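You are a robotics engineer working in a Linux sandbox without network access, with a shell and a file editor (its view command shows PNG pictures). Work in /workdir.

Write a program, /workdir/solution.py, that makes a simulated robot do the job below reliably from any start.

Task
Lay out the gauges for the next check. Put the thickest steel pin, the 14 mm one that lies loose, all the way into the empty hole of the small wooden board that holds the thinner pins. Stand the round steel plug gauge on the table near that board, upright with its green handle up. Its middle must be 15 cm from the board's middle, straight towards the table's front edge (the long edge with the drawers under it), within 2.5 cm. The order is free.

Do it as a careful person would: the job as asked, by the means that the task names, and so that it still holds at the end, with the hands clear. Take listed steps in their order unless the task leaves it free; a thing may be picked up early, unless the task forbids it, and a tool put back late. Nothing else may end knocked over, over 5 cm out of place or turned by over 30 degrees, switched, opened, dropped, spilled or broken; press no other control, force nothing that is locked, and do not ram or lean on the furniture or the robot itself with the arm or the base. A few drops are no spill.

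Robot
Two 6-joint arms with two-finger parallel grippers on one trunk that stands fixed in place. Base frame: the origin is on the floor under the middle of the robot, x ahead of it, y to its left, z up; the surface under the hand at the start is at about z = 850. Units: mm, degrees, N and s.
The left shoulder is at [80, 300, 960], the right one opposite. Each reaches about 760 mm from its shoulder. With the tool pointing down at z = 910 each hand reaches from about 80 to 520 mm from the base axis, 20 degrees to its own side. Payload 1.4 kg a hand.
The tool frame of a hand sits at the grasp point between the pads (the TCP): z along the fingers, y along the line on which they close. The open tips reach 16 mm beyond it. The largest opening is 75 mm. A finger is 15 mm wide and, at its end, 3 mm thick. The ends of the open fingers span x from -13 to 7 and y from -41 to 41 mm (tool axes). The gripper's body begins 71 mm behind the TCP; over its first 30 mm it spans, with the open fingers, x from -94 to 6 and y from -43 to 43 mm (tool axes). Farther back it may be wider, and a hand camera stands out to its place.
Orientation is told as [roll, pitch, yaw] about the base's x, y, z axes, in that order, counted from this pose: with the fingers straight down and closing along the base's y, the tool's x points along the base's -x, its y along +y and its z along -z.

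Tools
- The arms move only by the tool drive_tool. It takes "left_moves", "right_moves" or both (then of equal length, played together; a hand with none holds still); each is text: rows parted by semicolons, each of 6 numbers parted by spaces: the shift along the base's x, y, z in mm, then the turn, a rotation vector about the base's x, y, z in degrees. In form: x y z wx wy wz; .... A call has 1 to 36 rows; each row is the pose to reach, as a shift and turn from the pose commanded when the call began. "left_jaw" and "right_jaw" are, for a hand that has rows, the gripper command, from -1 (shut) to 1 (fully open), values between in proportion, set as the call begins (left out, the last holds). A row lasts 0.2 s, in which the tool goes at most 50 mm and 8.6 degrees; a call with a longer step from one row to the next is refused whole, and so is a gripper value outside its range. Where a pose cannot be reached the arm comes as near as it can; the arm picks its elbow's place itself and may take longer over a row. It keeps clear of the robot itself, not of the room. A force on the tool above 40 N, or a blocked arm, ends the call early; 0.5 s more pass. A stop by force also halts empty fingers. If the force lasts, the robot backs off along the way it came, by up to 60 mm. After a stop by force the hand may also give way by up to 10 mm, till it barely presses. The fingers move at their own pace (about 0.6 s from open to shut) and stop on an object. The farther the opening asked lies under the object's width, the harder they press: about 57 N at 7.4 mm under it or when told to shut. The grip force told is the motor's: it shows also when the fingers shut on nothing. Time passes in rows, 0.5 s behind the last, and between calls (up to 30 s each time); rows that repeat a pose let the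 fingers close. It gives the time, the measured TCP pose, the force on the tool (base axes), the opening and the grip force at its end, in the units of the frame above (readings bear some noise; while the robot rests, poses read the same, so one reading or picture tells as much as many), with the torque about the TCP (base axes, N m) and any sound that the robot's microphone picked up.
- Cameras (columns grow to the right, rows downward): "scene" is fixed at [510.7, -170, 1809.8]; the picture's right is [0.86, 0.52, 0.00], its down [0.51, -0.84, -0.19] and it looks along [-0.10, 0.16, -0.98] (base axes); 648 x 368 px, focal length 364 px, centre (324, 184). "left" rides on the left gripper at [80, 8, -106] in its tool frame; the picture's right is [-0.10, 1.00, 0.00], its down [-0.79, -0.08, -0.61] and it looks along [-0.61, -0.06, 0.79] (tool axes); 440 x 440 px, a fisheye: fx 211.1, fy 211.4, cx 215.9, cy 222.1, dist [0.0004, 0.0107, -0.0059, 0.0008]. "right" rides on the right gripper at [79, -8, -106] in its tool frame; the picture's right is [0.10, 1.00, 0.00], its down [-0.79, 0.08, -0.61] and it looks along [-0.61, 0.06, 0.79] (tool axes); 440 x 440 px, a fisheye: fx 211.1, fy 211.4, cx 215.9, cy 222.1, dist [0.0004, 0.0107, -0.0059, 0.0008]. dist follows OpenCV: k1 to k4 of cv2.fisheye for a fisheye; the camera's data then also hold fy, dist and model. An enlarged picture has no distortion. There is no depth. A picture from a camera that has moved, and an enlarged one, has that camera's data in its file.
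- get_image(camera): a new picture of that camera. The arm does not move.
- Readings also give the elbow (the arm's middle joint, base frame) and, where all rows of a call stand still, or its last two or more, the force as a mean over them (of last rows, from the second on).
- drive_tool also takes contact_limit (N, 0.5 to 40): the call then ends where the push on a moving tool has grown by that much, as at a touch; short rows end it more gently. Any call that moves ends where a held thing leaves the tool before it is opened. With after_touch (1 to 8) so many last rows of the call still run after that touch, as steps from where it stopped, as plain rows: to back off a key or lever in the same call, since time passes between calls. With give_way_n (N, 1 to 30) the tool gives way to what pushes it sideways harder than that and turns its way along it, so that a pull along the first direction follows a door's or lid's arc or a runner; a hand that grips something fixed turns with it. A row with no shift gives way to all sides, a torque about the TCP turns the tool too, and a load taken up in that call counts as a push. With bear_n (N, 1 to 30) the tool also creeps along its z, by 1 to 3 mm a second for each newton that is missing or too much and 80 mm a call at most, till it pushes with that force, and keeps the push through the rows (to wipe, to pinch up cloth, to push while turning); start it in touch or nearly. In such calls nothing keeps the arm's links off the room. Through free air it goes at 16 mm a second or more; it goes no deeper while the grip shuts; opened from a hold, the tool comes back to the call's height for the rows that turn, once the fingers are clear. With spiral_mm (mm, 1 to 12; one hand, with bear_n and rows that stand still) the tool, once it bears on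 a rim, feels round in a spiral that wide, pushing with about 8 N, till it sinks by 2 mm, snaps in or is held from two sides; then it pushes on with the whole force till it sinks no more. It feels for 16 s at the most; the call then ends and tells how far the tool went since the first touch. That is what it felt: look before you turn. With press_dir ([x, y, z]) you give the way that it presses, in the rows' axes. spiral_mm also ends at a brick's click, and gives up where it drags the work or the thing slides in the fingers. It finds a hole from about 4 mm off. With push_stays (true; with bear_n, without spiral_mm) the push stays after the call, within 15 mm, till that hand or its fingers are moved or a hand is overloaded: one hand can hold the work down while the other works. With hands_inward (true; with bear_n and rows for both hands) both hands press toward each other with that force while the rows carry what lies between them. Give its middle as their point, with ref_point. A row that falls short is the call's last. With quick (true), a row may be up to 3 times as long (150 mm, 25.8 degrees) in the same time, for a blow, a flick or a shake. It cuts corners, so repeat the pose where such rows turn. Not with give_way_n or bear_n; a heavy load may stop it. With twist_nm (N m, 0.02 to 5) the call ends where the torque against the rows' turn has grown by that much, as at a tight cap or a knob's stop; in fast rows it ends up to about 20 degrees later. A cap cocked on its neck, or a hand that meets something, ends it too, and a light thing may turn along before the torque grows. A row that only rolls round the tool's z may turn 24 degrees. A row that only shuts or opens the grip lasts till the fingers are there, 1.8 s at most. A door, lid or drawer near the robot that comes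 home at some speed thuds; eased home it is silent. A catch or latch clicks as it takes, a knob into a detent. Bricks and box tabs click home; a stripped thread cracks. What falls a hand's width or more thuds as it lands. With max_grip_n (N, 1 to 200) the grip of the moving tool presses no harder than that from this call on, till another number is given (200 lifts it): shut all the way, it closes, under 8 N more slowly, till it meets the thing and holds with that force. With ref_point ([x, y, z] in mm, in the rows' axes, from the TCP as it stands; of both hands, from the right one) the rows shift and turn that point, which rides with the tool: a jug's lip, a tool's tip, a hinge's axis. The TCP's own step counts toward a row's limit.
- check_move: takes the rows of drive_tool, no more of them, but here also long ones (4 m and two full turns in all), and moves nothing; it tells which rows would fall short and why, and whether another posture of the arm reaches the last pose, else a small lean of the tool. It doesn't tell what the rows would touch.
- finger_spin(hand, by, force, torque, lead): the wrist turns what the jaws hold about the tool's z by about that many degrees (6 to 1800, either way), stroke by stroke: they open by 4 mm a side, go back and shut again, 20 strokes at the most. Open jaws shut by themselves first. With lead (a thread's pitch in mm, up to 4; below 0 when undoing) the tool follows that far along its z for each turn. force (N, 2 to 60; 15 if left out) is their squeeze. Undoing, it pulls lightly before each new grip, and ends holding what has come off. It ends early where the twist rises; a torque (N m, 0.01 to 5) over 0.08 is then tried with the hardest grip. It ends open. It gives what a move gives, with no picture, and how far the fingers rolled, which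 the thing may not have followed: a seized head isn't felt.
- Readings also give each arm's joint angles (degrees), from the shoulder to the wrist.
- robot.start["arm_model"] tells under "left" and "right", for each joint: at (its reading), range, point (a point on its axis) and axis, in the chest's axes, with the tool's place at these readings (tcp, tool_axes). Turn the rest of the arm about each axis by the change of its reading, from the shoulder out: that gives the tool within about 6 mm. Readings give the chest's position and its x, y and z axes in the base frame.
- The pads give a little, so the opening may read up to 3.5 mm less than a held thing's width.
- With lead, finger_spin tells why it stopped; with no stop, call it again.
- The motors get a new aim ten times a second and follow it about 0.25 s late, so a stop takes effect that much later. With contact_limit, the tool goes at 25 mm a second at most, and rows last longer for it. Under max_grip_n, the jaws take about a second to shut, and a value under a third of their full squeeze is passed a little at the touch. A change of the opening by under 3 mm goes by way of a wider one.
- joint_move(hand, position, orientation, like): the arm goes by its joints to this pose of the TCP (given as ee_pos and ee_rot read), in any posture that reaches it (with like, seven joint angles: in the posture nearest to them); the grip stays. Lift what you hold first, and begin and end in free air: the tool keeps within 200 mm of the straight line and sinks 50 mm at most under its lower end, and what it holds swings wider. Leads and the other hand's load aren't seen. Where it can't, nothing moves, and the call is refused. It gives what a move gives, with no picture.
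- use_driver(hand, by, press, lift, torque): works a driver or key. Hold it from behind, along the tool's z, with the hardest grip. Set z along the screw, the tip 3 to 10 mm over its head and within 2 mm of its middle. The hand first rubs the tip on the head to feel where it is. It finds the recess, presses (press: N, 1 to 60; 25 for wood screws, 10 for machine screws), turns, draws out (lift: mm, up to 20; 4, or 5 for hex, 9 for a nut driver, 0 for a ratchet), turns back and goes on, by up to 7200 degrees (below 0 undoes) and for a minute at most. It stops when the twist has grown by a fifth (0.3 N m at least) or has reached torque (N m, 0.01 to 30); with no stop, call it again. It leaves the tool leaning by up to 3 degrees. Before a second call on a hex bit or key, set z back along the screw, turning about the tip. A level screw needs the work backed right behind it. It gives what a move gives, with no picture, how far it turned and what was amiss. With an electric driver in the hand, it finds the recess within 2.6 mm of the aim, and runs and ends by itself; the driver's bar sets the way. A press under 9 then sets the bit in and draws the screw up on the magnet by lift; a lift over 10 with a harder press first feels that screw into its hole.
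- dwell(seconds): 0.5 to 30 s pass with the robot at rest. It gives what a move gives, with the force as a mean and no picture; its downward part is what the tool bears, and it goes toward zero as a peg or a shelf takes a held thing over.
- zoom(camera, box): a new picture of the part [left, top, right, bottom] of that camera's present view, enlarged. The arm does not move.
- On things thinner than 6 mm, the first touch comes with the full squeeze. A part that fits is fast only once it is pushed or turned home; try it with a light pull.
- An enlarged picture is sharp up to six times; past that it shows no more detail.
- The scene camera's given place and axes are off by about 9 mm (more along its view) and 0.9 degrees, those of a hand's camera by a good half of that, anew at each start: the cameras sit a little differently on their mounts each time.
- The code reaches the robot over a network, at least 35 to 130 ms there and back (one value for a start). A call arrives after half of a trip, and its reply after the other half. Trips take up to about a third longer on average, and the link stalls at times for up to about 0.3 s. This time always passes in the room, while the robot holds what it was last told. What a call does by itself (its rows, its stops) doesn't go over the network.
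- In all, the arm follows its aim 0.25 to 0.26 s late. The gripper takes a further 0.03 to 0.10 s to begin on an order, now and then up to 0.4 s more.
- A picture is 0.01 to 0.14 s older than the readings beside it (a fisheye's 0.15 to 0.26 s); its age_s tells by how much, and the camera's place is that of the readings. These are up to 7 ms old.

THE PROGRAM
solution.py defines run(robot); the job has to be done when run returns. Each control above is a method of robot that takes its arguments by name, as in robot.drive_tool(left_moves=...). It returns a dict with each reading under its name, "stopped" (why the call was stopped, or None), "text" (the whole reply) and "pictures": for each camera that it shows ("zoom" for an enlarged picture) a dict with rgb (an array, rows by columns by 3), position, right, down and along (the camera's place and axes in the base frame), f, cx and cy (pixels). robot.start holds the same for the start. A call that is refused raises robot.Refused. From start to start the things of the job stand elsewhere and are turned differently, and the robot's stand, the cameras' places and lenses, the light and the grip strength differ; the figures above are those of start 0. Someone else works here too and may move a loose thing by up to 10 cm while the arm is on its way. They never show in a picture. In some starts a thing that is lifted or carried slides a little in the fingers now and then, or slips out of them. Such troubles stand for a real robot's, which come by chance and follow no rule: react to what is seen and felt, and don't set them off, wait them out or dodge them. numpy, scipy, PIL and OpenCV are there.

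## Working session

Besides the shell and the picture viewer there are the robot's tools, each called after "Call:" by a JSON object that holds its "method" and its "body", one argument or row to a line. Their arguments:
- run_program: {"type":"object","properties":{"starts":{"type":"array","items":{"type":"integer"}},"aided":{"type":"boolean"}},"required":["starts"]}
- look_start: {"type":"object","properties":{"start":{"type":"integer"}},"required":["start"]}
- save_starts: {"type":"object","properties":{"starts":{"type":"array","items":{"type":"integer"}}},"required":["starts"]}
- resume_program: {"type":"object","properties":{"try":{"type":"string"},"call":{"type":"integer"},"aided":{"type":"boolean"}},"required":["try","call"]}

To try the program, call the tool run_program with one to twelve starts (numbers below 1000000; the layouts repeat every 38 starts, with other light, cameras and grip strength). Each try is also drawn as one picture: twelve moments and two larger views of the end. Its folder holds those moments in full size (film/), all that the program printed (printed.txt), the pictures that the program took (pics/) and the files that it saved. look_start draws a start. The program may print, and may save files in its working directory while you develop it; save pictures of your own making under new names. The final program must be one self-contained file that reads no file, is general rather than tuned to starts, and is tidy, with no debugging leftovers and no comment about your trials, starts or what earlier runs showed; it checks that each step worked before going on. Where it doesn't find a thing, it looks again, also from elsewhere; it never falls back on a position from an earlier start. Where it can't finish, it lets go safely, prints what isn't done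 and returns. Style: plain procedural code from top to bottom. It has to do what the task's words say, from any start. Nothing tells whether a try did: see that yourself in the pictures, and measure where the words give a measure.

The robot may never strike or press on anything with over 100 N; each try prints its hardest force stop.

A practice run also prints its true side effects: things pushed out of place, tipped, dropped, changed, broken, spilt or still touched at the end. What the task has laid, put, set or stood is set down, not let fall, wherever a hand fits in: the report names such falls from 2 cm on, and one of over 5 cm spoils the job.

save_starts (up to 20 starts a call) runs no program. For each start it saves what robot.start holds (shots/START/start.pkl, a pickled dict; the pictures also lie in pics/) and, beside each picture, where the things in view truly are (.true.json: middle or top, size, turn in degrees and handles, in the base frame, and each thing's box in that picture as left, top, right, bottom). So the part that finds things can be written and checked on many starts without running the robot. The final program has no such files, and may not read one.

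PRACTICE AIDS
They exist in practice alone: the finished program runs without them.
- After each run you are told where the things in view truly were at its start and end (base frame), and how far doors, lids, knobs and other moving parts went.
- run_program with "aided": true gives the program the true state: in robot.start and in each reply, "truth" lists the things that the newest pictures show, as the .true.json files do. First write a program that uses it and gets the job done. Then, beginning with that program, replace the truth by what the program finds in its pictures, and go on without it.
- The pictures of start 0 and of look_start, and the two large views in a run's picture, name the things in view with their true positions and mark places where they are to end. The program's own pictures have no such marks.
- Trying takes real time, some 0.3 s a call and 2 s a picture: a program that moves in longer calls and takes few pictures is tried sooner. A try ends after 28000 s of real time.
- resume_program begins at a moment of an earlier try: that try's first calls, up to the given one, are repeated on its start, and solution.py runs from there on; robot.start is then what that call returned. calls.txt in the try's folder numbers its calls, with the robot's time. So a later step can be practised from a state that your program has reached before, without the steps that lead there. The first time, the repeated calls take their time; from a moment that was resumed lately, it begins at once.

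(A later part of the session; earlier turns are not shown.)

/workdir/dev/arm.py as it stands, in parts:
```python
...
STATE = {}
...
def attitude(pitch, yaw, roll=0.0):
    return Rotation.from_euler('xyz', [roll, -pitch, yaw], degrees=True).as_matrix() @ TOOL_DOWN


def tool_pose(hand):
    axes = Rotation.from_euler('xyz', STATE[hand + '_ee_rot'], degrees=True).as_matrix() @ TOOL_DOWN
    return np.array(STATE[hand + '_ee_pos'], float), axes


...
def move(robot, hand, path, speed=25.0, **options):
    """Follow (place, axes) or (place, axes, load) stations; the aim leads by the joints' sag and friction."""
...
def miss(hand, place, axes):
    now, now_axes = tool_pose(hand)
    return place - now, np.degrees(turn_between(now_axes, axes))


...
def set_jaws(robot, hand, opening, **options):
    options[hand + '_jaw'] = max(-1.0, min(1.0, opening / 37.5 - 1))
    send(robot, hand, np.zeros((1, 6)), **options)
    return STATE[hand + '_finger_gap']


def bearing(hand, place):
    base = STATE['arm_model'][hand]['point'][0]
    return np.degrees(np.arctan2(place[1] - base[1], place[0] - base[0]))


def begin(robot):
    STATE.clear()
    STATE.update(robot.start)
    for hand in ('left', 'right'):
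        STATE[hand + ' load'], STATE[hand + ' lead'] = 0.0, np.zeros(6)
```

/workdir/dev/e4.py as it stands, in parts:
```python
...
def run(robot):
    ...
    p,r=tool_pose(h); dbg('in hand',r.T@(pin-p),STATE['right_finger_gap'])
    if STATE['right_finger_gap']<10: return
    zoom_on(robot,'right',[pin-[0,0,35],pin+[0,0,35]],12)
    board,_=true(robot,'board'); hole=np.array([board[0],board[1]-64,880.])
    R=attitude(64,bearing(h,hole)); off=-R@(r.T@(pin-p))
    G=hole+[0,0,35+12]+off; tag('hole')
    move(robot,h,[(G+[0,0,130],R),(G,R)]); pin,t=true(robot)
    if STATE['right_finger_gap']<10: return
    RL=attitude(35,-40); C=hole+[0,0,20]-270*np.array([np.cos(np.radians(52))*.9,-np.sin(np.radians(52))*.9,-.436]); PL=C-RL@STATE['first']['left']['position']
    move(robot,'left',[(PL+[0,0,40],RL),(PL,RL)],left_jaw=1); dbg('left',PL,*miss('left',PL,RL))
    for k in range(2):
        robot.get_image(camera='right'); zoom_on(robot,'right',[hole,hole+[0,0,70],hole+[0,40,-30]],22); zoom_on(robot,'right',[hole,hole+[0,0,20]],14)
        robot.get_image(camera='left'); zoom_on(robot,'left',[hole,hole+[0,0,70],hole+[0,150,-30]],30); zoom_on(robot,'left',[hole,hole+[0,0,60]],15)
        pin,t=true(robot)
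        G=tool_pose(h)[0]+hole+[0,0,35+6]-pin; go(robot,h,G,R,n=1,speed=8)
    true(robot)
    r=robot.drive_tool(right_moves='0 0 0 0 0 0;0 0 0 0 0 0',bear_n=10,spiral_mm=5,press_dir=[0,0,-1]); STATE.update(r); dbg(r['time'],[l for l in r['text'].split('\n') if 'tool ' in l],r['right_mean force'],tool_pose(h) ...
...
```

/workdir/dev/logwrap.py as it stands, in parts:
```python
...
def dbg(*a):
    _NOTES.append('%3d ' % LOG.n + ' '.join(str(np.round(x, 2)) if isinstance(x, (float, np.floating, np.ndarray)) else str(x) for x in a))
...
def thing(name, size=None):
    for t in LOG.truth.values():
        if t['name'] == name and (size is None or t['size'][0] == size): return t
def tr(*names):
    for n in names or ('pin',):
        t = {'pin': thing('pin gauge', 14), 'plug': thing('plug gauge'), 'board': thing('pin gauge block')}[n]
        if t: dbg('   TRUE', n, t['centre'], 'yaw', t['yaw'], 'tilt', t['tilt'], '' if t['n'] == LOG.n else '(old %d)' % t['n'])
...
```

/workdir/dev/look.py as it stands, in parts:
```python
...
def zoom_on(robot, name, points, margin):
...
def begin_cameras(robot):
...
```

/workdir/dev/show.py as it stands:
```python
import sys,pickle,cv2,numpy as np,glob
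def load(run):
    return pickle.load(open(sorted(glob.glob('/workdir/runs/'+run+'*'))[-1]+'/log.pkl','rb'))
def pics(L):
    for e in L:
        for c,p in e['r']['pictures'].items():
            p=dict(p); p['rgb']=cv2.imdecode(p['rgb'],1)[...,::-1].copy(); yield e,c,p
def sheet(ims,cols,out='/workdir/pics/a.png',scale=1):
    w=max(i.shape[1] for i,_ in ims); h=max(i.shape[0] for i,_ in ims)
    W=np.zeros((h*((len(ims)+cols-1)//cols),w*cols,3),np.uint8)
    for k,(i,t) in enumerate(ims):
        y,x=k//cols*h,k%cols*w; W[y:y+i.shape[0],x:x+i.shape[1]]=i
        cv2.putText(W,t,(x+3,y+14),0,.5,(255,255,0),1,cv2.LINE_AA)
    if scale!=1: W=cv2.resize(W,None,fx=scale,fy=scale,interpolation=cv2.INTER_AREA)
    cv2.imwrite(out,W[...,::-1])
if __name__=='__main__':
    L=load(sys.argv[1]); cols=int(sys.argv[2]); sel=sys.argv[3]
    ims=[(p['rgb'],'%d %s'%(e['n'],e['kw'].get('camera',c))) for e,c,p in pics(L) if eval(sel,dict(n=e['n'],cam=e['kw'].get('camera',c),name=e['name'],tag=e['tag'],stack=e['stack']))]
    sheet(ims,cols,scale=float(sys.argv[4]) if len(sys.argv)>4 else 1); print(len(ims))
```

```bash
cd /workdir; cat $(ls -d runs/* | tail -1)/notes.txt | cut -c1-400
```

```text
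  6    TRUE plug [570.0, -233.0, 912.0] yaw 15.0 tilt 0 
  7    TRUE board [630.0, 30.0, 865.0] yaw -90.0 tilt 0 (old 1)
 10    TRUE plug [546.0, -180.0, 912.0] yaw 23.0 tilt 0 
 11 right go [ 499.68 -242.24 1037.41] [-1.92  0.26  1.61] [0.04 0.21 0.16]
 14    TRUE plug [546.0, -180.0, 912.0] yaw 23.0 tilt 0 
 15 right go [ 546. -180.  952.] [ 0.  -1.   0.8] [ 0.11 -0.18 -0.25]
 17 20.5
 18    TRUE plug [545.0, -182.0, 913.0] yaw 28.0 tilt 1 
 19 [-0.3 -2.5 -4.3] [-1.2   0.84 -0.1 ] [-5.9, -5.1, -10.9]
 20    TRUE plug [475.0, 29.0, 924.0] yaw 58.0 tilt 4 
 21 [ -2.7  -4.3 -11.9] [-0.64  1.28 -0.44]
 22    TRUE plug [478.0, 31.0, 914.0] yaw 58.0 tilt 3 
 23 [-0.2 -1.4  9.3] [ 0.72 -1.22 -0.28]
 24    TRUE plug [477.0, 33.0, 912.0] yaw 58.0 tilt 0 
 26    TRUE pin [435.0, 150.0, 857.0] yaw -90.0 tilt 90 
 29    TRUE pin [435.0, 150.0, 857.0] yaw -90.0 tilt 90 
 30 left go [413. 150. 863.] [-0.4  0.2 -4. ] [ 0.2  -0.1  -0.07]
 31 [1.8, -0.3, 4.4]
 32 13.0
 33 left go [413. 150. 901.] [0.5 4.5 6.8] [ 0.79 -0.7   0.01]
 34    TRUE pin [435.0, 149.0, 883.0] yaw -87.0 tilt 90 
 37 right go [ 453.25   69.66 1084.73] [1.75 2.46 1.43] [ 0.63 -0.5   0.29]
 39 left go [ 471.93  105.75 1016.61] [-0.47  0.65 -0.99] [0.43 0.3  0.45]
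 40    TRUE pin [479.0, 101.0, 1037.0] yaw -137.0 tilt 177 
 43 right go [ 479.  101. 1062.] [ 0.2 -1.5 -2.2] [ 0.01  0.16 -0.43]
 44        [-1.5 -0.5 -2. ] [-0.19  0.39 -0.04]
 46 13.3
 47    TRUE pin [480.0, 101.0, 1038.0] yaw -137.0 tilt 176 
 48 44.9
 49    TRUE pin [480.0, 101.0, 1038.0] yaw -137.0 tilt 176 
 50 left go [ 409.2   150.95 1007.99] [-1.   -0.55 -3.11] [ 0.04  0.58 -0.12]
 51    TRUE pin [479.0, 101.0, 1037.0] yaw -137.0 tilt 176 
 51 in hand [23.18  1.31  9.96] 13.3
 53    TRUE board [630.0, 30.0, 865.0] yaw -90.0 tilt 0 
 55    TRUE pin [629.0, -34.0, 923.0] yaw -161.0 tilt 175 
 56 left [572.72  70.3  976.  ] [-0.58  0.1   3.  ] [0.   0.26 0.08]
 63    TRUE pin [629.0, -34.0, 923.0] yaw -161.0 tilt 175 
 64 right go [630.  -35.  944.5] [0.2 0.3 2.1] [-0.12 -0.06  0.15]
 65        [-0.3 -1.6 -1.2] [-0.01  0.22 -0.1 ]
 72    TRUE pin [632.0, -34.0, 922.0] yaw -161.0 tilt 176 
 73 right go [628.3 -33.4 944.7] [-0.1 -0.7  1.2] [ 0.04 -0.09 -0.08]
 74        [-1.5  1.6  1.2] [-0.12 -0.16  0.26]
 75    TRUE pin [631.0, -35.0, 919.0] yaw -161.0 tilt 175 
 76 93.5 ['the right tool went since the first touch: [1.1, -0.1, -0.5]'] [2.43, 1.59, 4.63] [641.9 -30.3 936.4]
 77    TRUE pin [648.0, -27.0, 916.0] yaw -161.0 tilt 168 
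 77    TRUE board [631.0, 30.0, 865.0] yaw -90.0 tilt 0 
 81    TRUE pin [622.0, -35.0, 887.0] yaw -52.0 tilt 90 
 81    TRUE board [631.0, 30.0, 865.0] yaw -90.0 tilt 0 
 82 right go [580.25 -59.77 929.34] [ 5.65  4.33 28.24] [ 1.63 -3.54  0.09]
 83    TRUE pin [622.0, -35.0, 887.0] yaw -52.0 tilt 90 
 83    TRUE board [631.0, 30.0, 865.0] yaw -90.0 tilt 0 
 83    TRUE plug [477.0, 33.0, 912.0] yaw 58.0 tilt 0 
```

```bash
cd /workdir; python3 dev/show.py 011 4 "cam!='scene' and (n in (38,41,45,52,57,58,59,60,61,62,67,71,79,80,9,28))"
```

```text
15
```

View /workdir/pics/a.png

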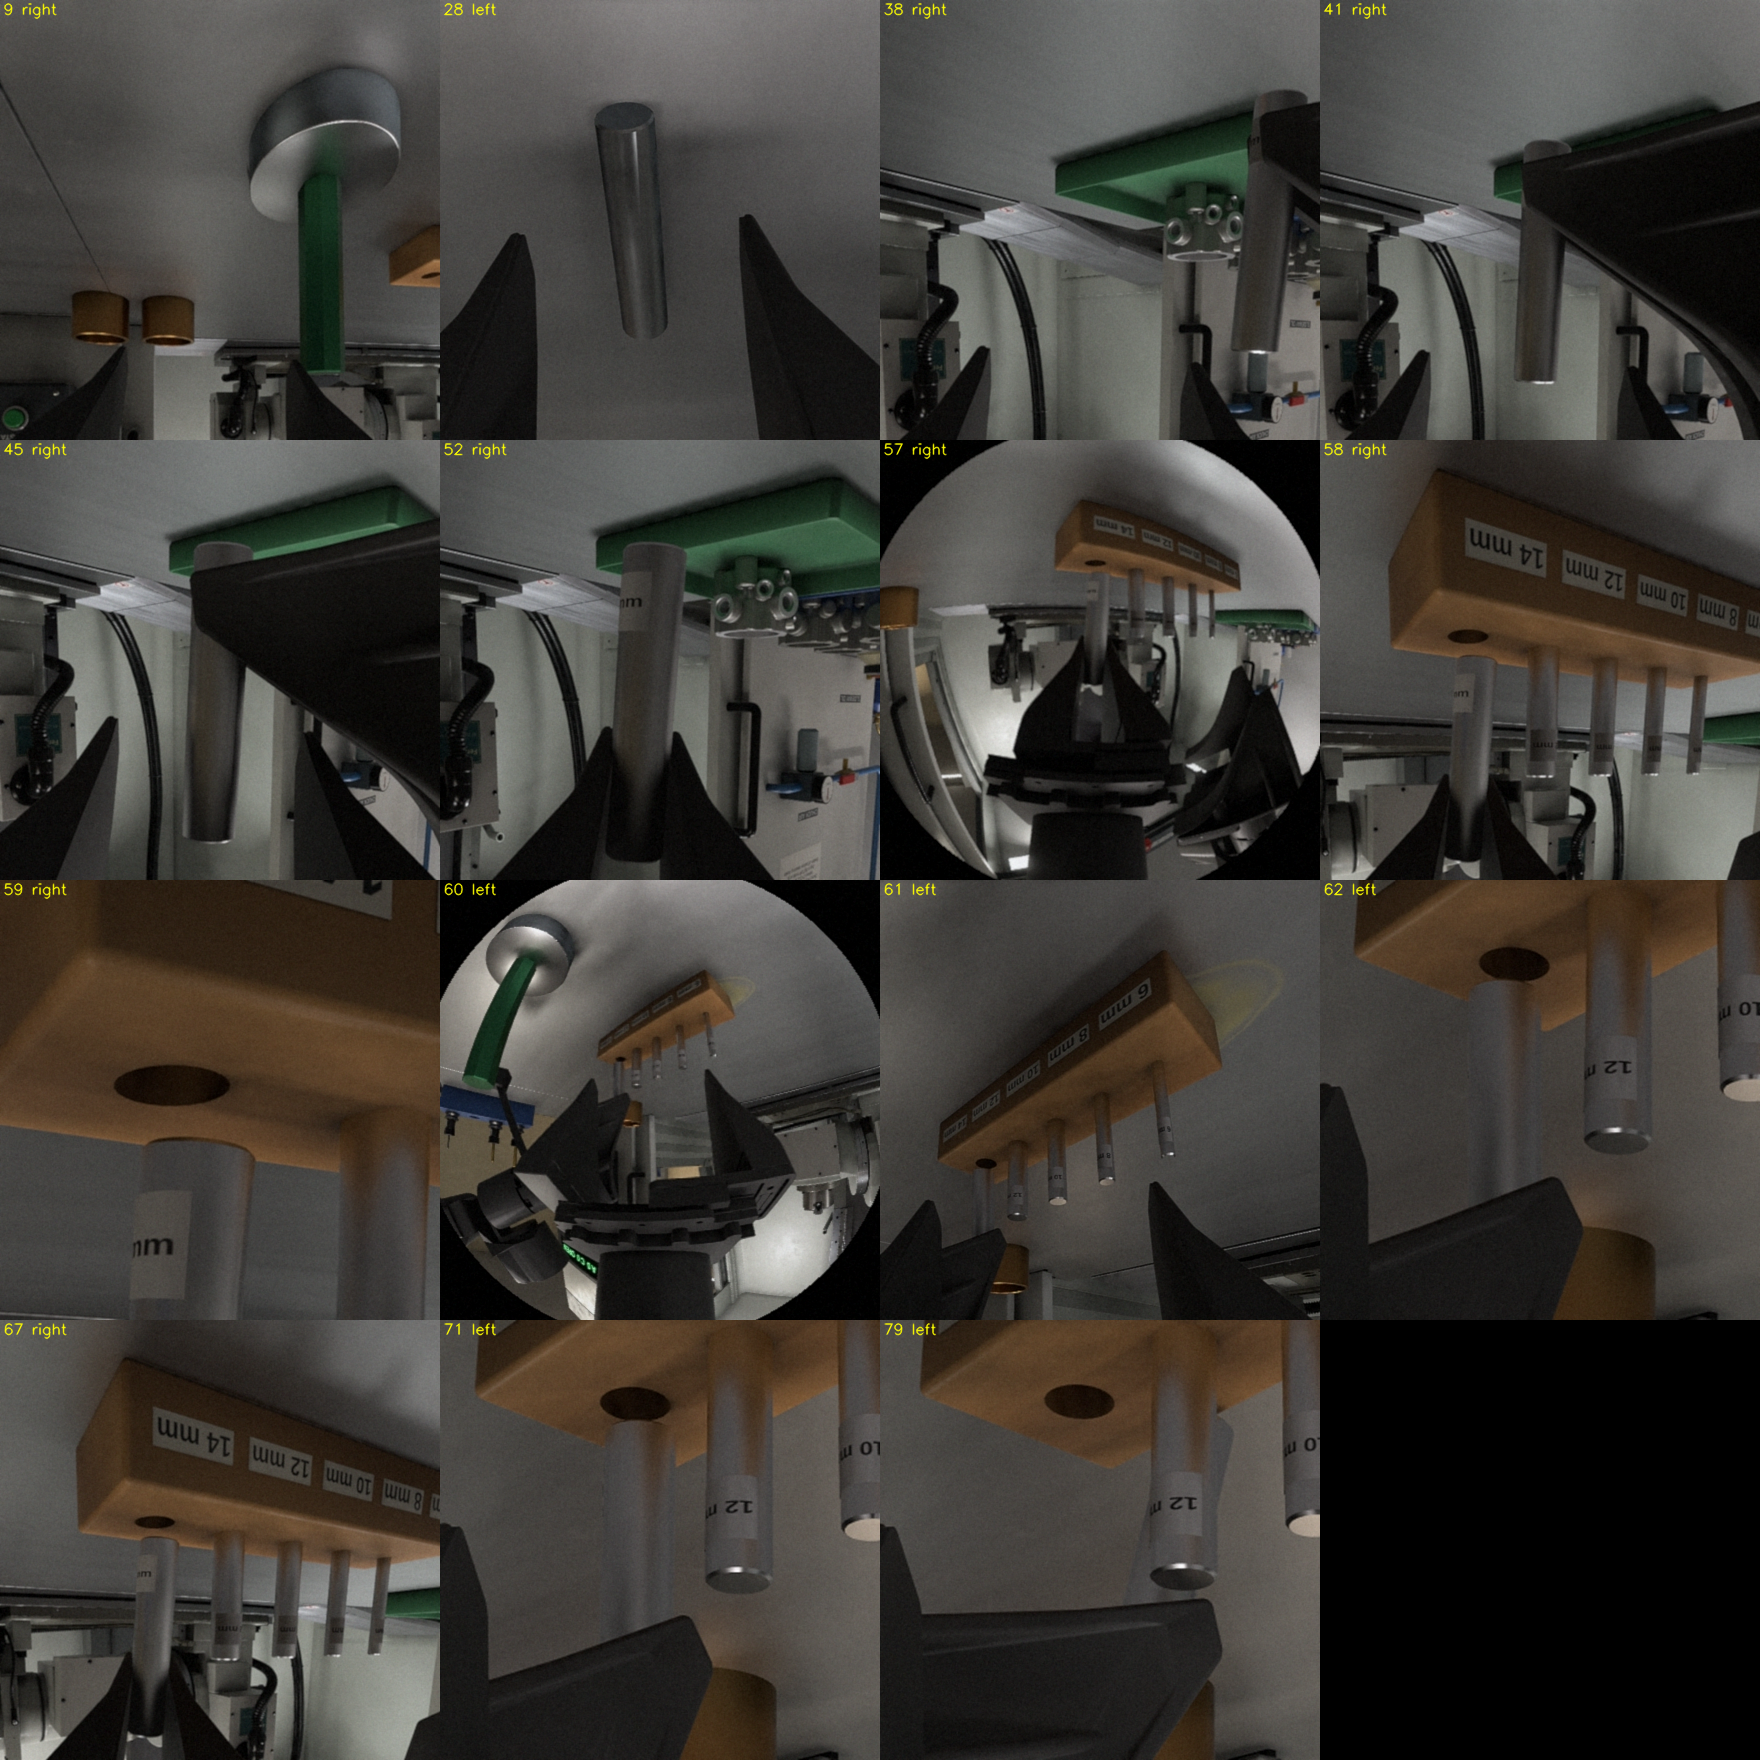

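```bash
cd /workdir/dev; cat > geo.py <<'E'
from show import *
import json
from scipy.spatial.transform import Rotation
np.set_printoptions(precision=1,suppress=True,linewidth=200)
D=np.diag([-1.,1,-1])
def plane_view(p,o,ex,ey,xr,yr,s):
    xs=np.arange(*xr,1/s); ys=np.arange(*yr,1/s)
    P=o+xs[None,:,None]*ex+ys[:,None,None]*ey-p['position']
    d=P@np.array(p['along']); u=p['cx']+p['f']*(P@np.array(p['right']))/d; v=p['cy']+p['f']*(P@np.array(p['down']))/d
    im=cv2.remap(p['rgb'],u.astype('f4')-.5,v.astype('f4')-.5,1)
    im=(255*(im/255.)**.6).astype('u1')
    for x in range(int(np.ceil(xr[0]/10))*10,int(xr[1]),10):
        k=int((x-xr[0])*s); im[::4,k]=(255,0,0); cv2.putText(im,str(x),(k,im.shape[0]-3),0,.3,(255,255,0))
    for y in range(int(np.ceil(yr[0]/10))*10,int(yr[1]),10):
        k=int((y-yr[0])*s); im[k,::4]=(255,0,0); cv2.putText(im,str(y),(0,k),0,.3,(255,255,0))
    return im
if __name__=='__main__':
    ims=[]
    for f,P,r in [('008',[396.5,-300,939.1],[-.4,.9,.6]),('005',[392,300.3,946.4],[.3,1.7,-.5])]:
        p=json.load(open(f'/workdir/runs/003_start0/pics/{f}_zoom.json')); p['rgb']=cv2.imread(f'/workdir/runs/003_start0/pics/{f}_zoom.png')[...,::-1].copy()
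        R=Rotation.from_euler('xyz',r,degrees=True).as_matrix()@D
        ims.append((plane_view(p,np.array(P)+6*R[:,0],R[:,1],R[:,2],(-55,55),(-80,30),5),f))
    L=load('011'); last={}
    for e,c,p in pics(L):
        if e['n']==41:
            r=L[39]['r']; R=Rotation.from_euler('xyz',r['left_ee_rot'],degrees=True).as_matrix()@D
            ims.append((plane_view(p,np.array(r['left_ee_pos'])-9*R[:,1],R[:,2],R[:,0],(-80,30),(-80,30),5),'side'))
    sheet(ims,3)
E
python3 geo.py
```

```text
(no output)
```

View /workdir/pics/a.png

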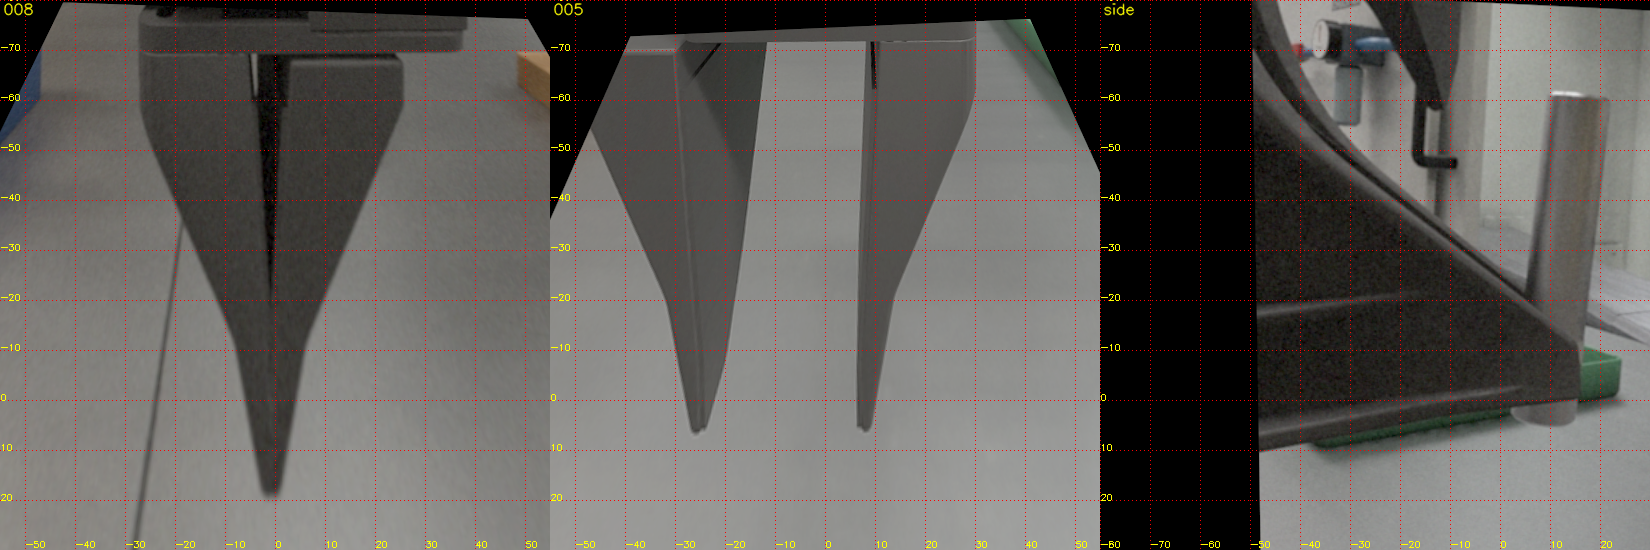

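```bash
cd /workdir/dev; cat > e6.py <<'E'
def go(robot,h,P,R,load=None,**kw):
    P=np.array(P,float)
    s=move(robot,h,[(P,R) if load is None else (P,R,load)],**kw); dbg(h,'go',P,*miss(h,P,R)); return s
def true(robot,n='pin'):
    tg=globals().get('TAG'); tag('truth'); robot.get_image(camera='scene'); tr(n); tag(tg)
    t={'pin':thing('pin gauge',14),'plug':thing('plug gauge'),'board':thing('pin gauge block')}[n]
    return np.array(t['centre']),t
def tag(t): globals()['TAG']=t
def rest(robot): STATE.update(robot.dwell(seconds=0.5))
def run(robot):
    begin(robot); begin_cameras(robot); rng=np.random.default_rng(int(abs(STATE['left_ee_pos'][0]*10+STATE['right_ee_pos'][1]*100)))
    tag('cal')
    for h in ('left','right'):
        p,R=tool_pose(h); zoom_on(robot,h,[p+R@[5,y,z] for y in(-45,45) for z in (16,-20)],14)
    for h,s in [('left',1),('right',-1)]:
        p,R=tool_pose(h); move(robot,h,[(p+[0,0,120],R),((300,s*370,1090),attitude(35,s*15))])
    plug,_=true(robot,'plug'); board,_=true(robot,'board'); pin,_=true(robot)
    for n,P,m in [('sboard',board,125),('splug',plug,95),('spin',pin,75)]:
        tag(n); zoom_on(robot,'scene',[P+rng.normal(size=3)*[10,10,0]],m)
    h='right'
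    for k in range(3):
        G=np.array([plug[0],plug[1],952.]); R=attitude(52,bearing(h,G)); d=R[:,2]*[1,1,0]; d/=np.linalg.norm(d); e=rng.normal(size=3)*[10,10,0]
        go(robot,h,G-70*d+[0,0,75]+e,R); tag('plug1'); rest(robot)
        zoom_on(robot,h,[G+e-[0,0,102],G+e+[0,0,23]],60)
        p2,_=true(robot,'plug')
        if np.linalg.norm(p2-plug)<5:
            go(robot,h,G-45*R[:,2],R); tag('plug2'); rest(robot); zoom_on(robot,h,[G-[0,0,102],G+[0,0,23]],42)
            p2,_=true(robot,'plug')
            if np.linalg.norm(p2-plug)<5: break
            dbg('moved late'); go(robot,h,G-70*d+[0,0,75],R)
        plug=p2
    go(robot,h,G,R,speed=12); tag('plug3'); rest(robot); zoom_on(robot,h,[G-[0,0,102],G+[0,0,23]],36)
    dbg(set_jaws(robot,h,0)); true(robot,'plug')
    if STATE['right_finger_gap']<15: return
    G2=np.array([board[0]-150,board[1],952.]); R2=attitude(52,bearing(h,G2)); M=np.array([G2[0],min(G[1]+40,G2[1]-40),974])
    s=move(robot,h,[(G+[0,0,5],R,9.5),(G+[0,0,22],R),(M,attitude(52,bearing(h,M))),(G2+[0,0,22],R2)],speed=20); dbg(*miss(h,G2+[0,0,22],R2),STATE['right_ft_force']); true(robot,'plug')
    if not s: move(robot,h,[(G2,R2),(G2,R2,0)],speed=10); dbg(*miss(h,G2,R2))
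    set_jaws(robot,h,75); p,R=tool_pose(h)
    move(robot,h,[(p-70*R[:,2],R),((330,-250,1080),attitude(50,10))]); plug,_=true(robot,'plug')
    if s: return
    h='left'
    H=np.array([board[0]-150,board[1]+100,1062.]); RL=attitude(98,bearing(h,H)-15); RR=attitude(64,bearing('right',H))
    for k in range(4):
        pin,t=true(robot); yaw=(t['yaw']+180)%180-90
        if np.linalg.norm((pin-plug)[:2])<110: return
        R=attitude(8,yaw); u=np.array([np.cos(np.radians(yaw)),np.sin(np.radians(yaw)),0]); G=pin-24*u; G[2]=866; e=rng.normal(size=3)*[10,10,0]
        move(robot,h,[(G+e+[0,0,70],R,0)],left_jaw=0.0); tag('pin1'); rest(robot); zoom_on(robot,h,[pin+e-35*u,pin+e+35*u],45)
        if np.linalg.norm(true(robot)[0]-pin)>4: continue
        go(robot,h,G+[0,0,25],R); tag('pin2'); rest(robot); zoom_on(robot,h,[pin-35*u,pin+35*u],20)
        if np.linalg.norm(true(robot)[0]-pin)>4: dbg('moved late'); continue
        move(robot,h,[(G,R),(G,R,-2)],speed=8); tag('pin3'); rest(robot); zoom_on(robot,h,[pin-35*u,pin+35*u],18); dbg(STATE[h+'_ft_force'],tool_pose(h)[0])
        dbg(set_jaws(robot,h,0)); go(robot,h,G+[0,0,35],R,speed=10,load=.83); true(robot)
        if STATE[h+'_finger_gap']<10: continue
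        tag('pin4'); zoom_on(robot,h,[pin-35*u+[0,0,35],pin+35*u+[0,0,35]],18)
        L=H-[0,0,49+25]-10*RL[:,2]
        if not move(robot,h,[(G+[-10,30,110],attitude(30,0)),(L-110*RL[:,2]+[0,0,20],RL)]) and STATE[h+'_finger_gap']>10: break
    else: return
    if go(robot,'right',H,RR,right_jaw=0.05): return
    box=[H+[0,0,12],H-[0,0,75]]
    tag('hand0'); rest(robot); zoom_on(robot,'right',box,10)
    if go(robot,h,L,RL): return
    tag('hand1'); rest(robot); zoom_on(robot,'right',box,10); pin,t=true(robot)
    if np.linalg.norm(pin-H+[0,0,50])>25: return
    L=tool_pose(h)[0]+H-[0,0,25]-pin
    if go(robot,h,L,RL,speed=8): return
    tag('hand2'); rest(robot); zoom_on(robot,'right',box,10); true(robot)
    h='right'; dbg(set_jaws(robot,h,0))
    if STATE['right_finger_gap']<10: return
    set_jaws(robot,'left',36); STATE['left load']=0
    p,r=tool_pose('left'); go(robot,'left',p-110*r[:,2],r)
    tag('hand3'); rest(robot); zoom_on(robot,'right',box,10); pin,t=true(robot)
    move(robot,'left',[((300,370,1090),attitude(35,15))])
    p,r=tool_pose(h); dbg('in hand',r.T@(pin-p),STATE['right_finger_gap'])
    if STATE['right_finger_gap']<10: return
    board,_=true(robot,'board'); hole=np.array([board[0],board[1]-64,880.])
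    R=attitude(64,bearing(h,hole)); off=-R@(r.T@(pin-p)); G=hole+[0,0,35]+off
    if move(robot,h,[((G[0],G[1],1050),R,.83),(G+[0,0,35],R)]): return
    tag('hole1'); rest(robot); zoom_on(robot,'right',[hole+[0,0,45],hole+[-25,-21,-30],hole+[0,100,-30]],22); true(robot)
    if go(robot,h,G+[0,0,11],R,speed=8): return
    tag('hole2'); rest(robot); zoom_on(robot,'right',[hole+[0,0,45],hole+[-25,-21,-30],hole+[0,100,-30]],12)
    tag('hole3'); zoom_on(robot,'right',[hole-[0,0,5],hole+[0,0,80]],8)
    tag('hole4'); zoom_on(robot,'right',[hole,hole+[0,0,20]],14); true(robot)
E
cat arm.py look.py e6.py logwrap.py > ../solution.py
```

```text
(no output)
```

Call:
{"method": "run_program", "body": {
  "starts": [1,3,5,9,11,14,22,26],
  "aided": true
}}

```text
start 1: the program ran to its end; ended at 85 s after 84 calls; force stops 0; side effects: pin is still touched; picture: runs/012_start1/film.png
truly, at the start (base frame, mm): pin gauge middle [435.0, 100.0, 857.0], turned -90.0 degrees; 14 mm hole top [630.0, -84.0, 858.0], turned -90.0 degrees; plug gauge middle [457.0, -200.0, 912.0], turned 173.0 degrees; loading table top [690.0, 221.0, 850.0], turned -90.0 degrees; tool holder middle [380.0, -555.0, 937.0], turned -90.0 degrees; right table drawer middle [482.0, -110.0, 726.0], slid to 0.0 (shut 0.0, open 320.0); tool holder rack middle [485.0, -555.0, 881.0], turned 0.0 degrees; tool holder middle [520.0, -555.0, 945.0], turned -90.0 degrees; left table drawer middle [482.0, 540.0, 726.0], slid to 0.0 (shut 0.0, open 320.0); tool holder middle [590.0, -555.0, 949.0], turned -90.0 degrees; pin gauge middle [630.0, -52.0, 893.0], turned -90.0 degrees; pin gauge middle [630.0, 44.0, 893.0], turned -90.0 degrees; pin gauge middle [630.0, -20.0, 893.0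], turned -90.0 degrees; pin gauge block middle [630.0, -20.0, 865.0], turned -90.0 degrees; pin gauge middle [630.0, 12.0, 893.0], turned -90.0 degrees; bronze sleeve middle [830.0, -310.0, 877.0], turned -90.0 degrees
truly, at the end (base frame, mm): pin gauge middle [626.0, -81.0, 923.0], turned -157.0 degrees; 14 mm hole top [630.0, -84.0, 858.0], turned -90.0 degrees; plug gauge middle [478.0, -18.0, 912.0], turned -168.0 degrees; loading table top [690.0, 221.0, 850.0], turned -90.0 degrees; pin gauge middle [630.0, -52.0, 893.0], turned -90.0 degrees; pin gauge middle [630.0, -20.0, 893.0], turned -90.0 degrees; pin gauge block middle [630.0, -20.0, 865.0], turned -90.0 degrees; pin gauge middle [630.0, 12.0, 893.0], turned -90.0 degrees; pin gauge middle [630.0, 44.0, 893.0], turned -90.0 degrees; right table drawer middle [482.0, -110.0, 726.0], slid to 0.0 (shut 0.0, open 320.0); bronze sleeve middle [830.0, -310.0, 877.0], turned -90.0 degrees; bronze sleeve middle [825.0, -400.0, 877.0], turned -70.0 degrees; left table drawer middle [482.0, 540.0, 726.0], slid to 0.0 (shut 0.0, open 320.0)
truly, parts that move: right table drawer slides from 0 (shut) to 320 (open) mm: 0 at the start, 0 to 0 on the way, 0 at the end; left table drawer slides from 0 (shut) to 320 (open) mm: 0 at the start, 0 to 0 on the way, 0 at the end

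start 3: the program ran to its end; ended at 30 s after 28 calls; force stops 0; side effects: none; picture: runs/012_start3/film.png
truly, at the start (base frame, mm): pin gauge middle [435.0, 200.0, 857.0], turned -90.0 degrees; 14 mm hole top [630.0, 16.0, 858.0], turned -90.0 degrees; plug gauge middle [540.0, -11.0, 912.0], turned 6.0 degrees; loading table top [690.0, 321.0, 850.0], turned -90.0 degrees; tool holder middle [380.0, -455.0, 937.0], turned -90.0 degrees; tool holder rack middle [485.0, -455.0, 881.0], turned 0.0 degrees; tool holder middle [520.0, -455.0, 945.0], turned -90.0 degrees; tool holder middle [590.0, -455.0, 949.0], turned -90.0 degrees; pin gauge middle [630.0, 144.0, 893.0], turned -90.0 degrees; pin gauge middle [630.0, 112.0, 893.0], turned -90.0 degrees; pin gauge middle [630.0, 80.0, 893.0], turned -90.0 degrees; pin gauge block middle [630.0, 80.0, 865.0], turned -90.0 degrees; pin gauge middle [630.0, 48.0, 893.0], turned -90.0 degrees; right table drawer middle [482.0, -10.0, 726.0], slid to 0.0 (shut 0.0, open 320.0); left table drawer middle [482.0, 640.0, 726.0], slid to 0.0 (shut 0.0, open 320.0); bronze sleeve middle [825.0, -300.0, 877.0], turned -70.0 degrees
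truly, at the end (base frame, mm): pin gauge middle [435.0, 200.0, 857.0], turned -90.0 degrees; 14 mm hole top [630.0, 16.0, 858.0], turned -90.0 degrees; plug gauge middle [507.0, 16.0, 912.0], turned 8.0 degrees; loading table top [690.0, 321.0, 850.0], turned -90.0 degrees; tool holder middle [380.0, -455.0, 937.0], turned -90.0 degrees; tool holder middle [520.0, -455.0, 945.0], turned -90.0 degrees; tool holder rack middle [485.0, -455.0, 881.0], turned 0.0 degrees; tool holder middle [590.0, -455.0, 949.0], turned -90.0 degrees
truly, parts that move: right table drawer slides from 0 (shut) to 320 (open) mm: 0 at the start, 0 to 0 on the way, 0 at the end; left table drawer slides from 0 (shut) to 320 (open) mm: 0 at the start, 0 to 0 on the way, 0 at the end

start 5: the program ran to its end; ended at 81 s after 75 calls; force stops 0; side effects: pin is still touched; picture: runs/012_start5/film.png
truly, at the start (base frame, mm): pin gauge middle [385.0, 150.0, 857.0], turned -90.0 degrees; 14 mm hole top [580.0, -34.0, 858.0], turned -90.0 degrees; plug gauge middle [532.0, -186.0, 912.0], turned 135.0 degrees; loading table top [640.0, 271.0, 850.0], turned -90.0 degrees; tool holder rack middle [435.0, -505.0, 881.0], turned 0.0 degrees; tool holder middle [330.0, -505.0, 937.0], turned -90.0 degrees; tool holder middle [470.0, -505.0, 945.0], turned -90.0 degrees; tool holder middle [540.0, -505.0, 949.0], turned -90.0 degrees; pin gauge middle [580.0, 94.0, 893.0], turned -90.0 degrees; right table drawer middle [432.0, -60.0, 726.0], slid to 0.0 (shut 0.0, open 320.0); pin gauge middle [580.0, 62.0, 893.0], turned -90.0 degrees; pin gauge middle [580.0, 30.0, 893.0], turned -90.0 degrees; pin gauge block middle [580.0, 30.0, 865.0], turned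 -90.0 degrees; left table drawer middle [432.0, 590.0, 726.0], slid to 0.0 (shut 0.0, open 320.0); pin gauge middle [580.0, -2.0, 893.0], turned -90.0 degrees; bronze sleeve middle [775.0, -350.0, 877.0], turned -70.0 degrees
truly, at the end (base frame, mm): pin gauge middle [427.0, 129.0, 1028.0], turned 94.0 degrees; 14 mm hole top [580.0, -34.0, 858.0], turned -90.0 degrees; plug gauge middle [432.0, 26.0, 912.0], turned 156.0 degrees; loading table top [640.0, 271.0, 850.0], turned -90.0 degrees; pin gauge middle [580.0, 94.0, 893.0], turned -90.0 degrees; pin gauge middle [580.0, 62.0, 893.0], turned -90.0 degrees; pin gauge middle [580.0, 30.0, 893.0], turned -90.0 degrees; pin gauge block middle [580.0, 30.0, 865.0], turned -90.0 degrees; pin gauge middle [580.0, -2.0, 893.0], turned -90.0 degrees; right table drawer middle [432.0, -60.0, 726.0], slid to 0.0 (shut 0.0, open 320.0)
truly, parts that move: right table drawer slides from 0 (shut) to 320 (open) mm: 0 at the start, 0 to 0 on the way, 0 at the end; left table drawer slides from 0 (shut) to 320 (open) mm: 0 at the start, 0 to 0 on the way, 0 at the end

start 9: the program ran to its end; ended at 78 s after 75 calls; force stops 0; side effects: pin is still touched; picture: runs/012_start9/film.png
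truly, at the start (base frame, mm): pin gauge middle [435.0, 200.0, 857.0], turned -90.0 degrees; 14 mm hole top [630.0, 16.0, 858.0], turned -90.0 degrees; plug gauge middle [451.0, -105.0, 912.0], turned 84.0 degrees; loading table top [690.0, 321.0, 850.0], turned -90.0 degrees; tool holder middle [380.0, -455.0, 937.0], turned -90.0 degrees; tool holder rack middle [485.0, -455.0, 881.0], turned 0.0 degrees; tool holder middle [520.0, -455.0, 945.0], turned -90.0 degrees; tool holder middle [590.0, -455.0, 949.0], turned -90.0 degrees; pin gauge middle [630.0, 144.0, 893.0], turned -90.0 degrees; pin gauge middle [630.0, 112.0, 893.0], turned -90.0 degrees; pin gauge middle [630.0, 80.0, 893.0], turned -90.0 degrees; pin gauge block middle [630.0, 80.0, 865.0], turned -90.0 degrees; pin gauge middle [630.0, 48.0, 893.0], turned -90.0 degrees; right table drawer middle [482.0, -10.0, 726.0], slid to 0.0 (shut 0.0, open 320.0); left table drawer middle [482.0, 640.0, 726.0], slid to 0.0 (shut 0.0, open 320.0); bronze sleeve middle [825.0, -300.0, 877.0], turned -70.0 degrees
truly, at the end (base frame, mm): pin gauge middle [626.0, 15.0, 924.0], turned -141.0 degrees; 14 mm hole top [630.0, 16.0, 858.0], turned -90.0 degrees; plug gauge middle [473.0, 86.0, 912.0], turned 107.0 degrees; loading table top [690.0, 321.0, 850.0], turned -90.0 degrees; pin gauge middle [630.0, 48.0, 893.0], turned -90.0 degrees; pin gauge middle [630.0, 80.0, 893.0], turned -90.0 degrees; pin gauge block middle [630.0, 80.0, 865.0], turned -90.0 degrees; pin gauge middle [630.0, 112.0, 893.0], turned -90.0 degrees; pin gauge middle [630.0, 144.0, 893.0], turned -90.0 degrees; right table drawer middle [482.0, -10.0, 726.0], slid to 0.0 (shut 0.0, open 320.0); bronze sleeve middle [830.0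, -210.0, 877.0], turned -90.0 degrees; bronze sleeve middle [825.0, -300.0, 877.0], turned -70.0 degrees
truly, parts that move: right table drawer slides from 0 (shut) to 320 (open) mm: 0 at the start, 0 to 0 on the way, 0 at the end; left table drawer slides from 0 (shut) to 320 (open) mm: 0 at the start, 0 to 0 on the way, 0 at the end

start 11: the program ran to its end; ended at 64 s after 62 calls; force stops 0; side effects: pin is still touched; picture: runs/012_start11/film.png
truly, at the start (base frame, mm): pin gauge middle [385.0, 100.0, 857.0], turned -90.0 degrees; 14 mm hole top [580.0, -84.0, 858.0], turned -90.0 degrees; plug gauge middle [447.0, -268.0, 912.0], turned -97.0 degrees; loading table top [640.0, 221.0, 850.0], turned -90.0 degrees; tool holder middle [330.0, -555.0, 937.0], turned -90.0 degrees; right table drawer middle [432.0, -110.0, 726.0], slid to 0.0 (shut 0.0, open 320.0); tool holder rack middle [435.0, -555.0, 881.0], turned 0.0 degrees; left table drawer middle [432.0, 540.0, 726.0], slid to 0.0 (shut 0.0, open 320.0); tool holder middle [470.0, -555.0, 945.0], turned -90.0 degrees; pin gauge middle [580.0, 44.0, 893.0], turned -90.0 degrees; pin gauge middle [580.0, 12.0, 893.0], turned -90.0 degrees; tool holder middle [540.0, -555.0, 949.0], turned -90.0 degrees; pin gauge middle [580.0, -20.0, 893.0], turned -90.0 degrees; pin gauge block middle [580.0, -20.0, 865.0], turned -90.0 degrees; pin gauge middle [580.0, -52.0, 893.0], turned -90.0 degrees; parts tray middle [687.0, 575.0, 867.0], turned -90.0 degrees
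truly, at the end (base frame, mm): pin gauge middle [432.0, 81.0, 1030.0], turned -139.0 degrees; 14 mm hole top [580.0, -84.0, 858.0], turned -90.0 degrees; plug gauge middle [434.0, -47.0, 912.0], turned -53.0 degrees; loading table top [640.0, 221.0, 850.0], turned -90.0 degrees; pin gauge middle [580.0, 44.0, 893.0], turned -90.0 degrees; pin gauge middle [580.0, 12.0, 893.0], turned -90.0 degrees; pin gauge middle [580.0, -20.0, 893.0], turned -90.0 degrees; pin gauge middle [580.0, -52.0, 893.0], turned -90.0 degrees; pin gauge block middle [580.0, -20.0, 865.0], turned -90.0 degrees; right table drawer middle [432.0, -110.0, 726.0], slid to 0.0 (shut 0.0, open 320.0)
truly, parts that move: right table drawer slides from 0 (shut) to 320 (open) mm: 0 at the start, 0 to 0 on the way, 0 at the end; left table drawer slides from 0 (shut) to 320 (open) mm: 0 at the start, 0 to 0 on the way, 0 at the end

start 14: the program ran to its end; ended at 68 s after 58 calls; force stops 0; side effects: pin is still touched; picture: runs/012_start14/film.png
truly, at the start (base frame, mm): pin gauge middle [485.0, 200.0, 857.0], turned -90.0 degrees; 14 mm hole top [680.0, 16.0, 858.0], turned -90.0 degrees; plug gauge middle [658.0, -86.0, 912.0], turned -53.0 degrees; loading table top [740.0, 321.0, 850.0], turned -90.0 degrees; tool holder middle [430.0, -455.0, 937.0], turned -90.0 degrees; tool holder rack middle [535.0, -455.0, 881.0], turned 0.0 degrees; tool holder middle [570.0, -455.0, 945.0], turned -90.0 degrees; tool holder middle [640.0, -455.0, 949.0], turned -90.0 degrees; pin gauge middle [680.0, 144.0, 893.0], turned -90.0 degrees; pin gauge middle [680.0, 112.0, 893.0], turned -90.0 degrees; right table drawer middle [532.0, -10.0, 726.0], slid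 to 0.0 (shut 0.0, open 320.0); pin gauge middle [680.0, 80.0, 893.0], turned -90.0 degrees; pin gauge block middle [680.0, 80.0, 865.0], turned -90.0 degrees; pin gauge middle [680.0, 48.0, 893.0], turned -90.0 degrees; left table drawer middle [532.0, 640.0, 726.0], slid to 0.0 (shut 0.0, open 320.0)
truly, at the end (base frame, mm): pin gauge middle [531.0, 184.0, 1018.0], turned -112.0 degrees; 14 mm hole top [680.0, 16.0, 858.0], turned -90.0 degrees; plug gauge middle [529.0, 79.0, 912.0], turned -26.0 degrees; loading table top [740.0, 321.0, 850.0], turned -90.0 degrees; pin gauge middle [680.0, 144.0, 893.0], turned -90.0 degrees; pin gauge middle [680.0, 112.0, 893.0], turned -90.0 degrees; pin gauge middle [680.0, 80.0, 893.0], turned -90.0 degrees; pin gauge block middle [680.0, 80.0, 865.0], turned -90.0 degrees; pin gauge middle [680.0, 48.0, 893.0], turned -90.0 degrees; right table drawer middle [532.0, -10.0, 726.0], slid to 0.0 (shut 0.0, open 320.0)
truly, parts that move: right table drawer slides from 0 (shut) to 320 (open) mm: 0 at the start, 0 to 0 on the way, 0 at the end; left table drawer slides from 0 (shut) to 320 (open) mm: 0 at the start, 0 to 0 on the way, 0 at the end; cycle start button slides from 0 (shut) to 4 (open) mm: -0 at the start, -0 to -0 on the way, -0 at the end

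start 22: the program ran to its end; ended at 79 s after 68 calls; force stops 0; side effects: pin is still touched; picture: runs/012_start22/film.png
truly, at the start (base frame, mm): pin gauge middle [485.0, 200.0, 857.0], turned -90.0 degrees; 14 mm hole top [680.0, 16.0, 858.0], turned -90.0 degrees; plug gauge middle [615.0, -164.0, 912.0], turned -48.0 degrees; loading table top [740.0, 321.0, 850.0], turned -90.0 degrees; tool holder middle [430.0, -455.0, 937.0], turned -90.0 degrees; tool holder rack middle [535.0, -455.0, 881.0], turned 0.0 degrees; tool holder middle [570.0, -455.0, 945.0], turned -90.0 degrees; tool holder middle [640.0, -455.0, 949.0], turned -90.0 degrees; pin gauge middle [680.0, 144.0, 893.0], turned -90.0 degrees; pin gauge middle [680.0, 112.0, 893.0], turned -90.0 degrees; right table drawer middle [532.0, -10.0, 726.0], slid to 0.0 (shut 0.0, open 320.0); pin gauge middle [680.0, 80.0, 893.0], turned -90.0 degrees; pin gauge block middle [680.0, 80.0, 865.0], turned -90.0 degrees; pin gauge middle [680.0, 48.0, 893.0], turned -90.0 degrees; left table drawer middle [532.0, 640.0, 726.0], slid to 0.0 (shut 0.0, open 320.0)
truly, at the end (base frame, mm): pin gauge middle [532.0, 179.0, 1026.0], turned 44.0 degrees; 14 mm hole top [680.0, 16.0, 858.0], turned -90.0 degrees; plug gauge middle [536.0, 68.0, 912.0], turned -24.0 degrees; loading table top [740.0, 321.0, 850.0], turned -90.0 degrees; pin gauge middle [680.0, 144.0, 893.0], turned -90.0 degrees; pin gauge middle [680.0, 112.0, 893.0], turned -90.0 degrees; pin gauge middle [680.0, 80.0, 893.0], turned -90.0 degrees; pin gauge middle [680.0, 48.0, 893.0], turned -90.0 degrees; pin gauge block middle [680.0, 80.0, 865.0], turned -90.0 degrees; right table drawer middle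 [532.0, -10.0, 726.0], slid to 0.0 (shut 0.0, open 320.0)
truly, parts that move: right table drawer slides from 0 (shut) to 320 (open) mm: 0 at the start, 0 to 0 on the way, 0 at the end; left table drawer slides from 0 (shut) to 320 (open) mm: 0 at the start, 0 to 0 on the way, 0 at the end

start 26: the program ran to its end; ended at 67 s after 62 calls; force stops 0; side effects: pin is still touched; picture: runs/012_start26/film.png
truly, at the start (base frame, mm): pin gauge middle [385.0, 150.0, 857.0], turned -90.0 degrees; 14 mm hole top [580.0, -34.0, 858.0], turned -90.0 degrees; plug gauge middle [441.0, -35.0, 912.0], turned 111.0 degrees; loading table top [640.0, 271.0, 850.0], turned -90.0 degrees; tool holder rack middle [435.0, -505.0, 881.0], turned 0.0 degrees; tool holder middle [330.0, -505.0, 937.0], turned -90.0 degrees; tool holder middle [470.0, -505.0, 945.0], turned -90.0 degrees; tool holder middle [540.0, -505.0, 949.0], turned -90.0 degrees; pin gauge middle [580.0, 94.0, 893.0], turned -90.0 degrees; right table drawer middle [432.0, -60.0, 726.0], slid to 0.0 (shut 0.0, open 320.0); pin gauge middle [580.0, 62.0, 893.0], turned -90.0 degrees; pin gauge middle [580.0, 30.0, 893.0], turned -90.0 degrees; pin gauge block middle [580.0, 30.0, 865.0], turned -90.0 degrees; left table drawer middle [432.0, 590.0, 726.0], slid to 0.0 (shut 0.0, open 320.0); pin gauge middle [580.0, -2.0, 893.0], turned -90.0 degrees; bronze sleeve middle [775.0, -350.0, 877.0], turned -70.0 degrees
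truly, at the end (base frame, mm): pin gauge middle [428.0, 128.0, 1031.0], turned -122.0 degrees; 14 mm hole top [580.0, -34.0, 858.0], turned -90.0 degrees; plug gauge middle [432.0, 22.0, 912.0], turned 109.0 degrees; loading table top [640.0, 271.0, 850.0], turned -90.0 degrees; pin gauge middle [580.0, 94.0, 893.0], turned -90.0 degrees; pin gauge middle [580.0, 62.0, 893.0], turned -90.0 degrees; pin gauge middle [580.0, 30.0, 893.0], turned -90.0 degrees; pin gauge block middle [580.0, 30.0, 865.0], turned -90.0 degrees; pin gauge middle [580.0, -2.0, 893.0], turned -90.0 degrees; right table drawer middle [432.0, -60.0, 726.0], slid to 0.0 (shut 0.0, open 320.0)
truly, parts that move: right table drawer slides from 0 (shut) to 320 (open) mm: 0 at the start, 0 to 0 on the way, 0 at the end; left table drawer slides from 0 (shut) to 320 (open) mm: 0 at the start, 0 to 0 on the way, 0 at the end
```

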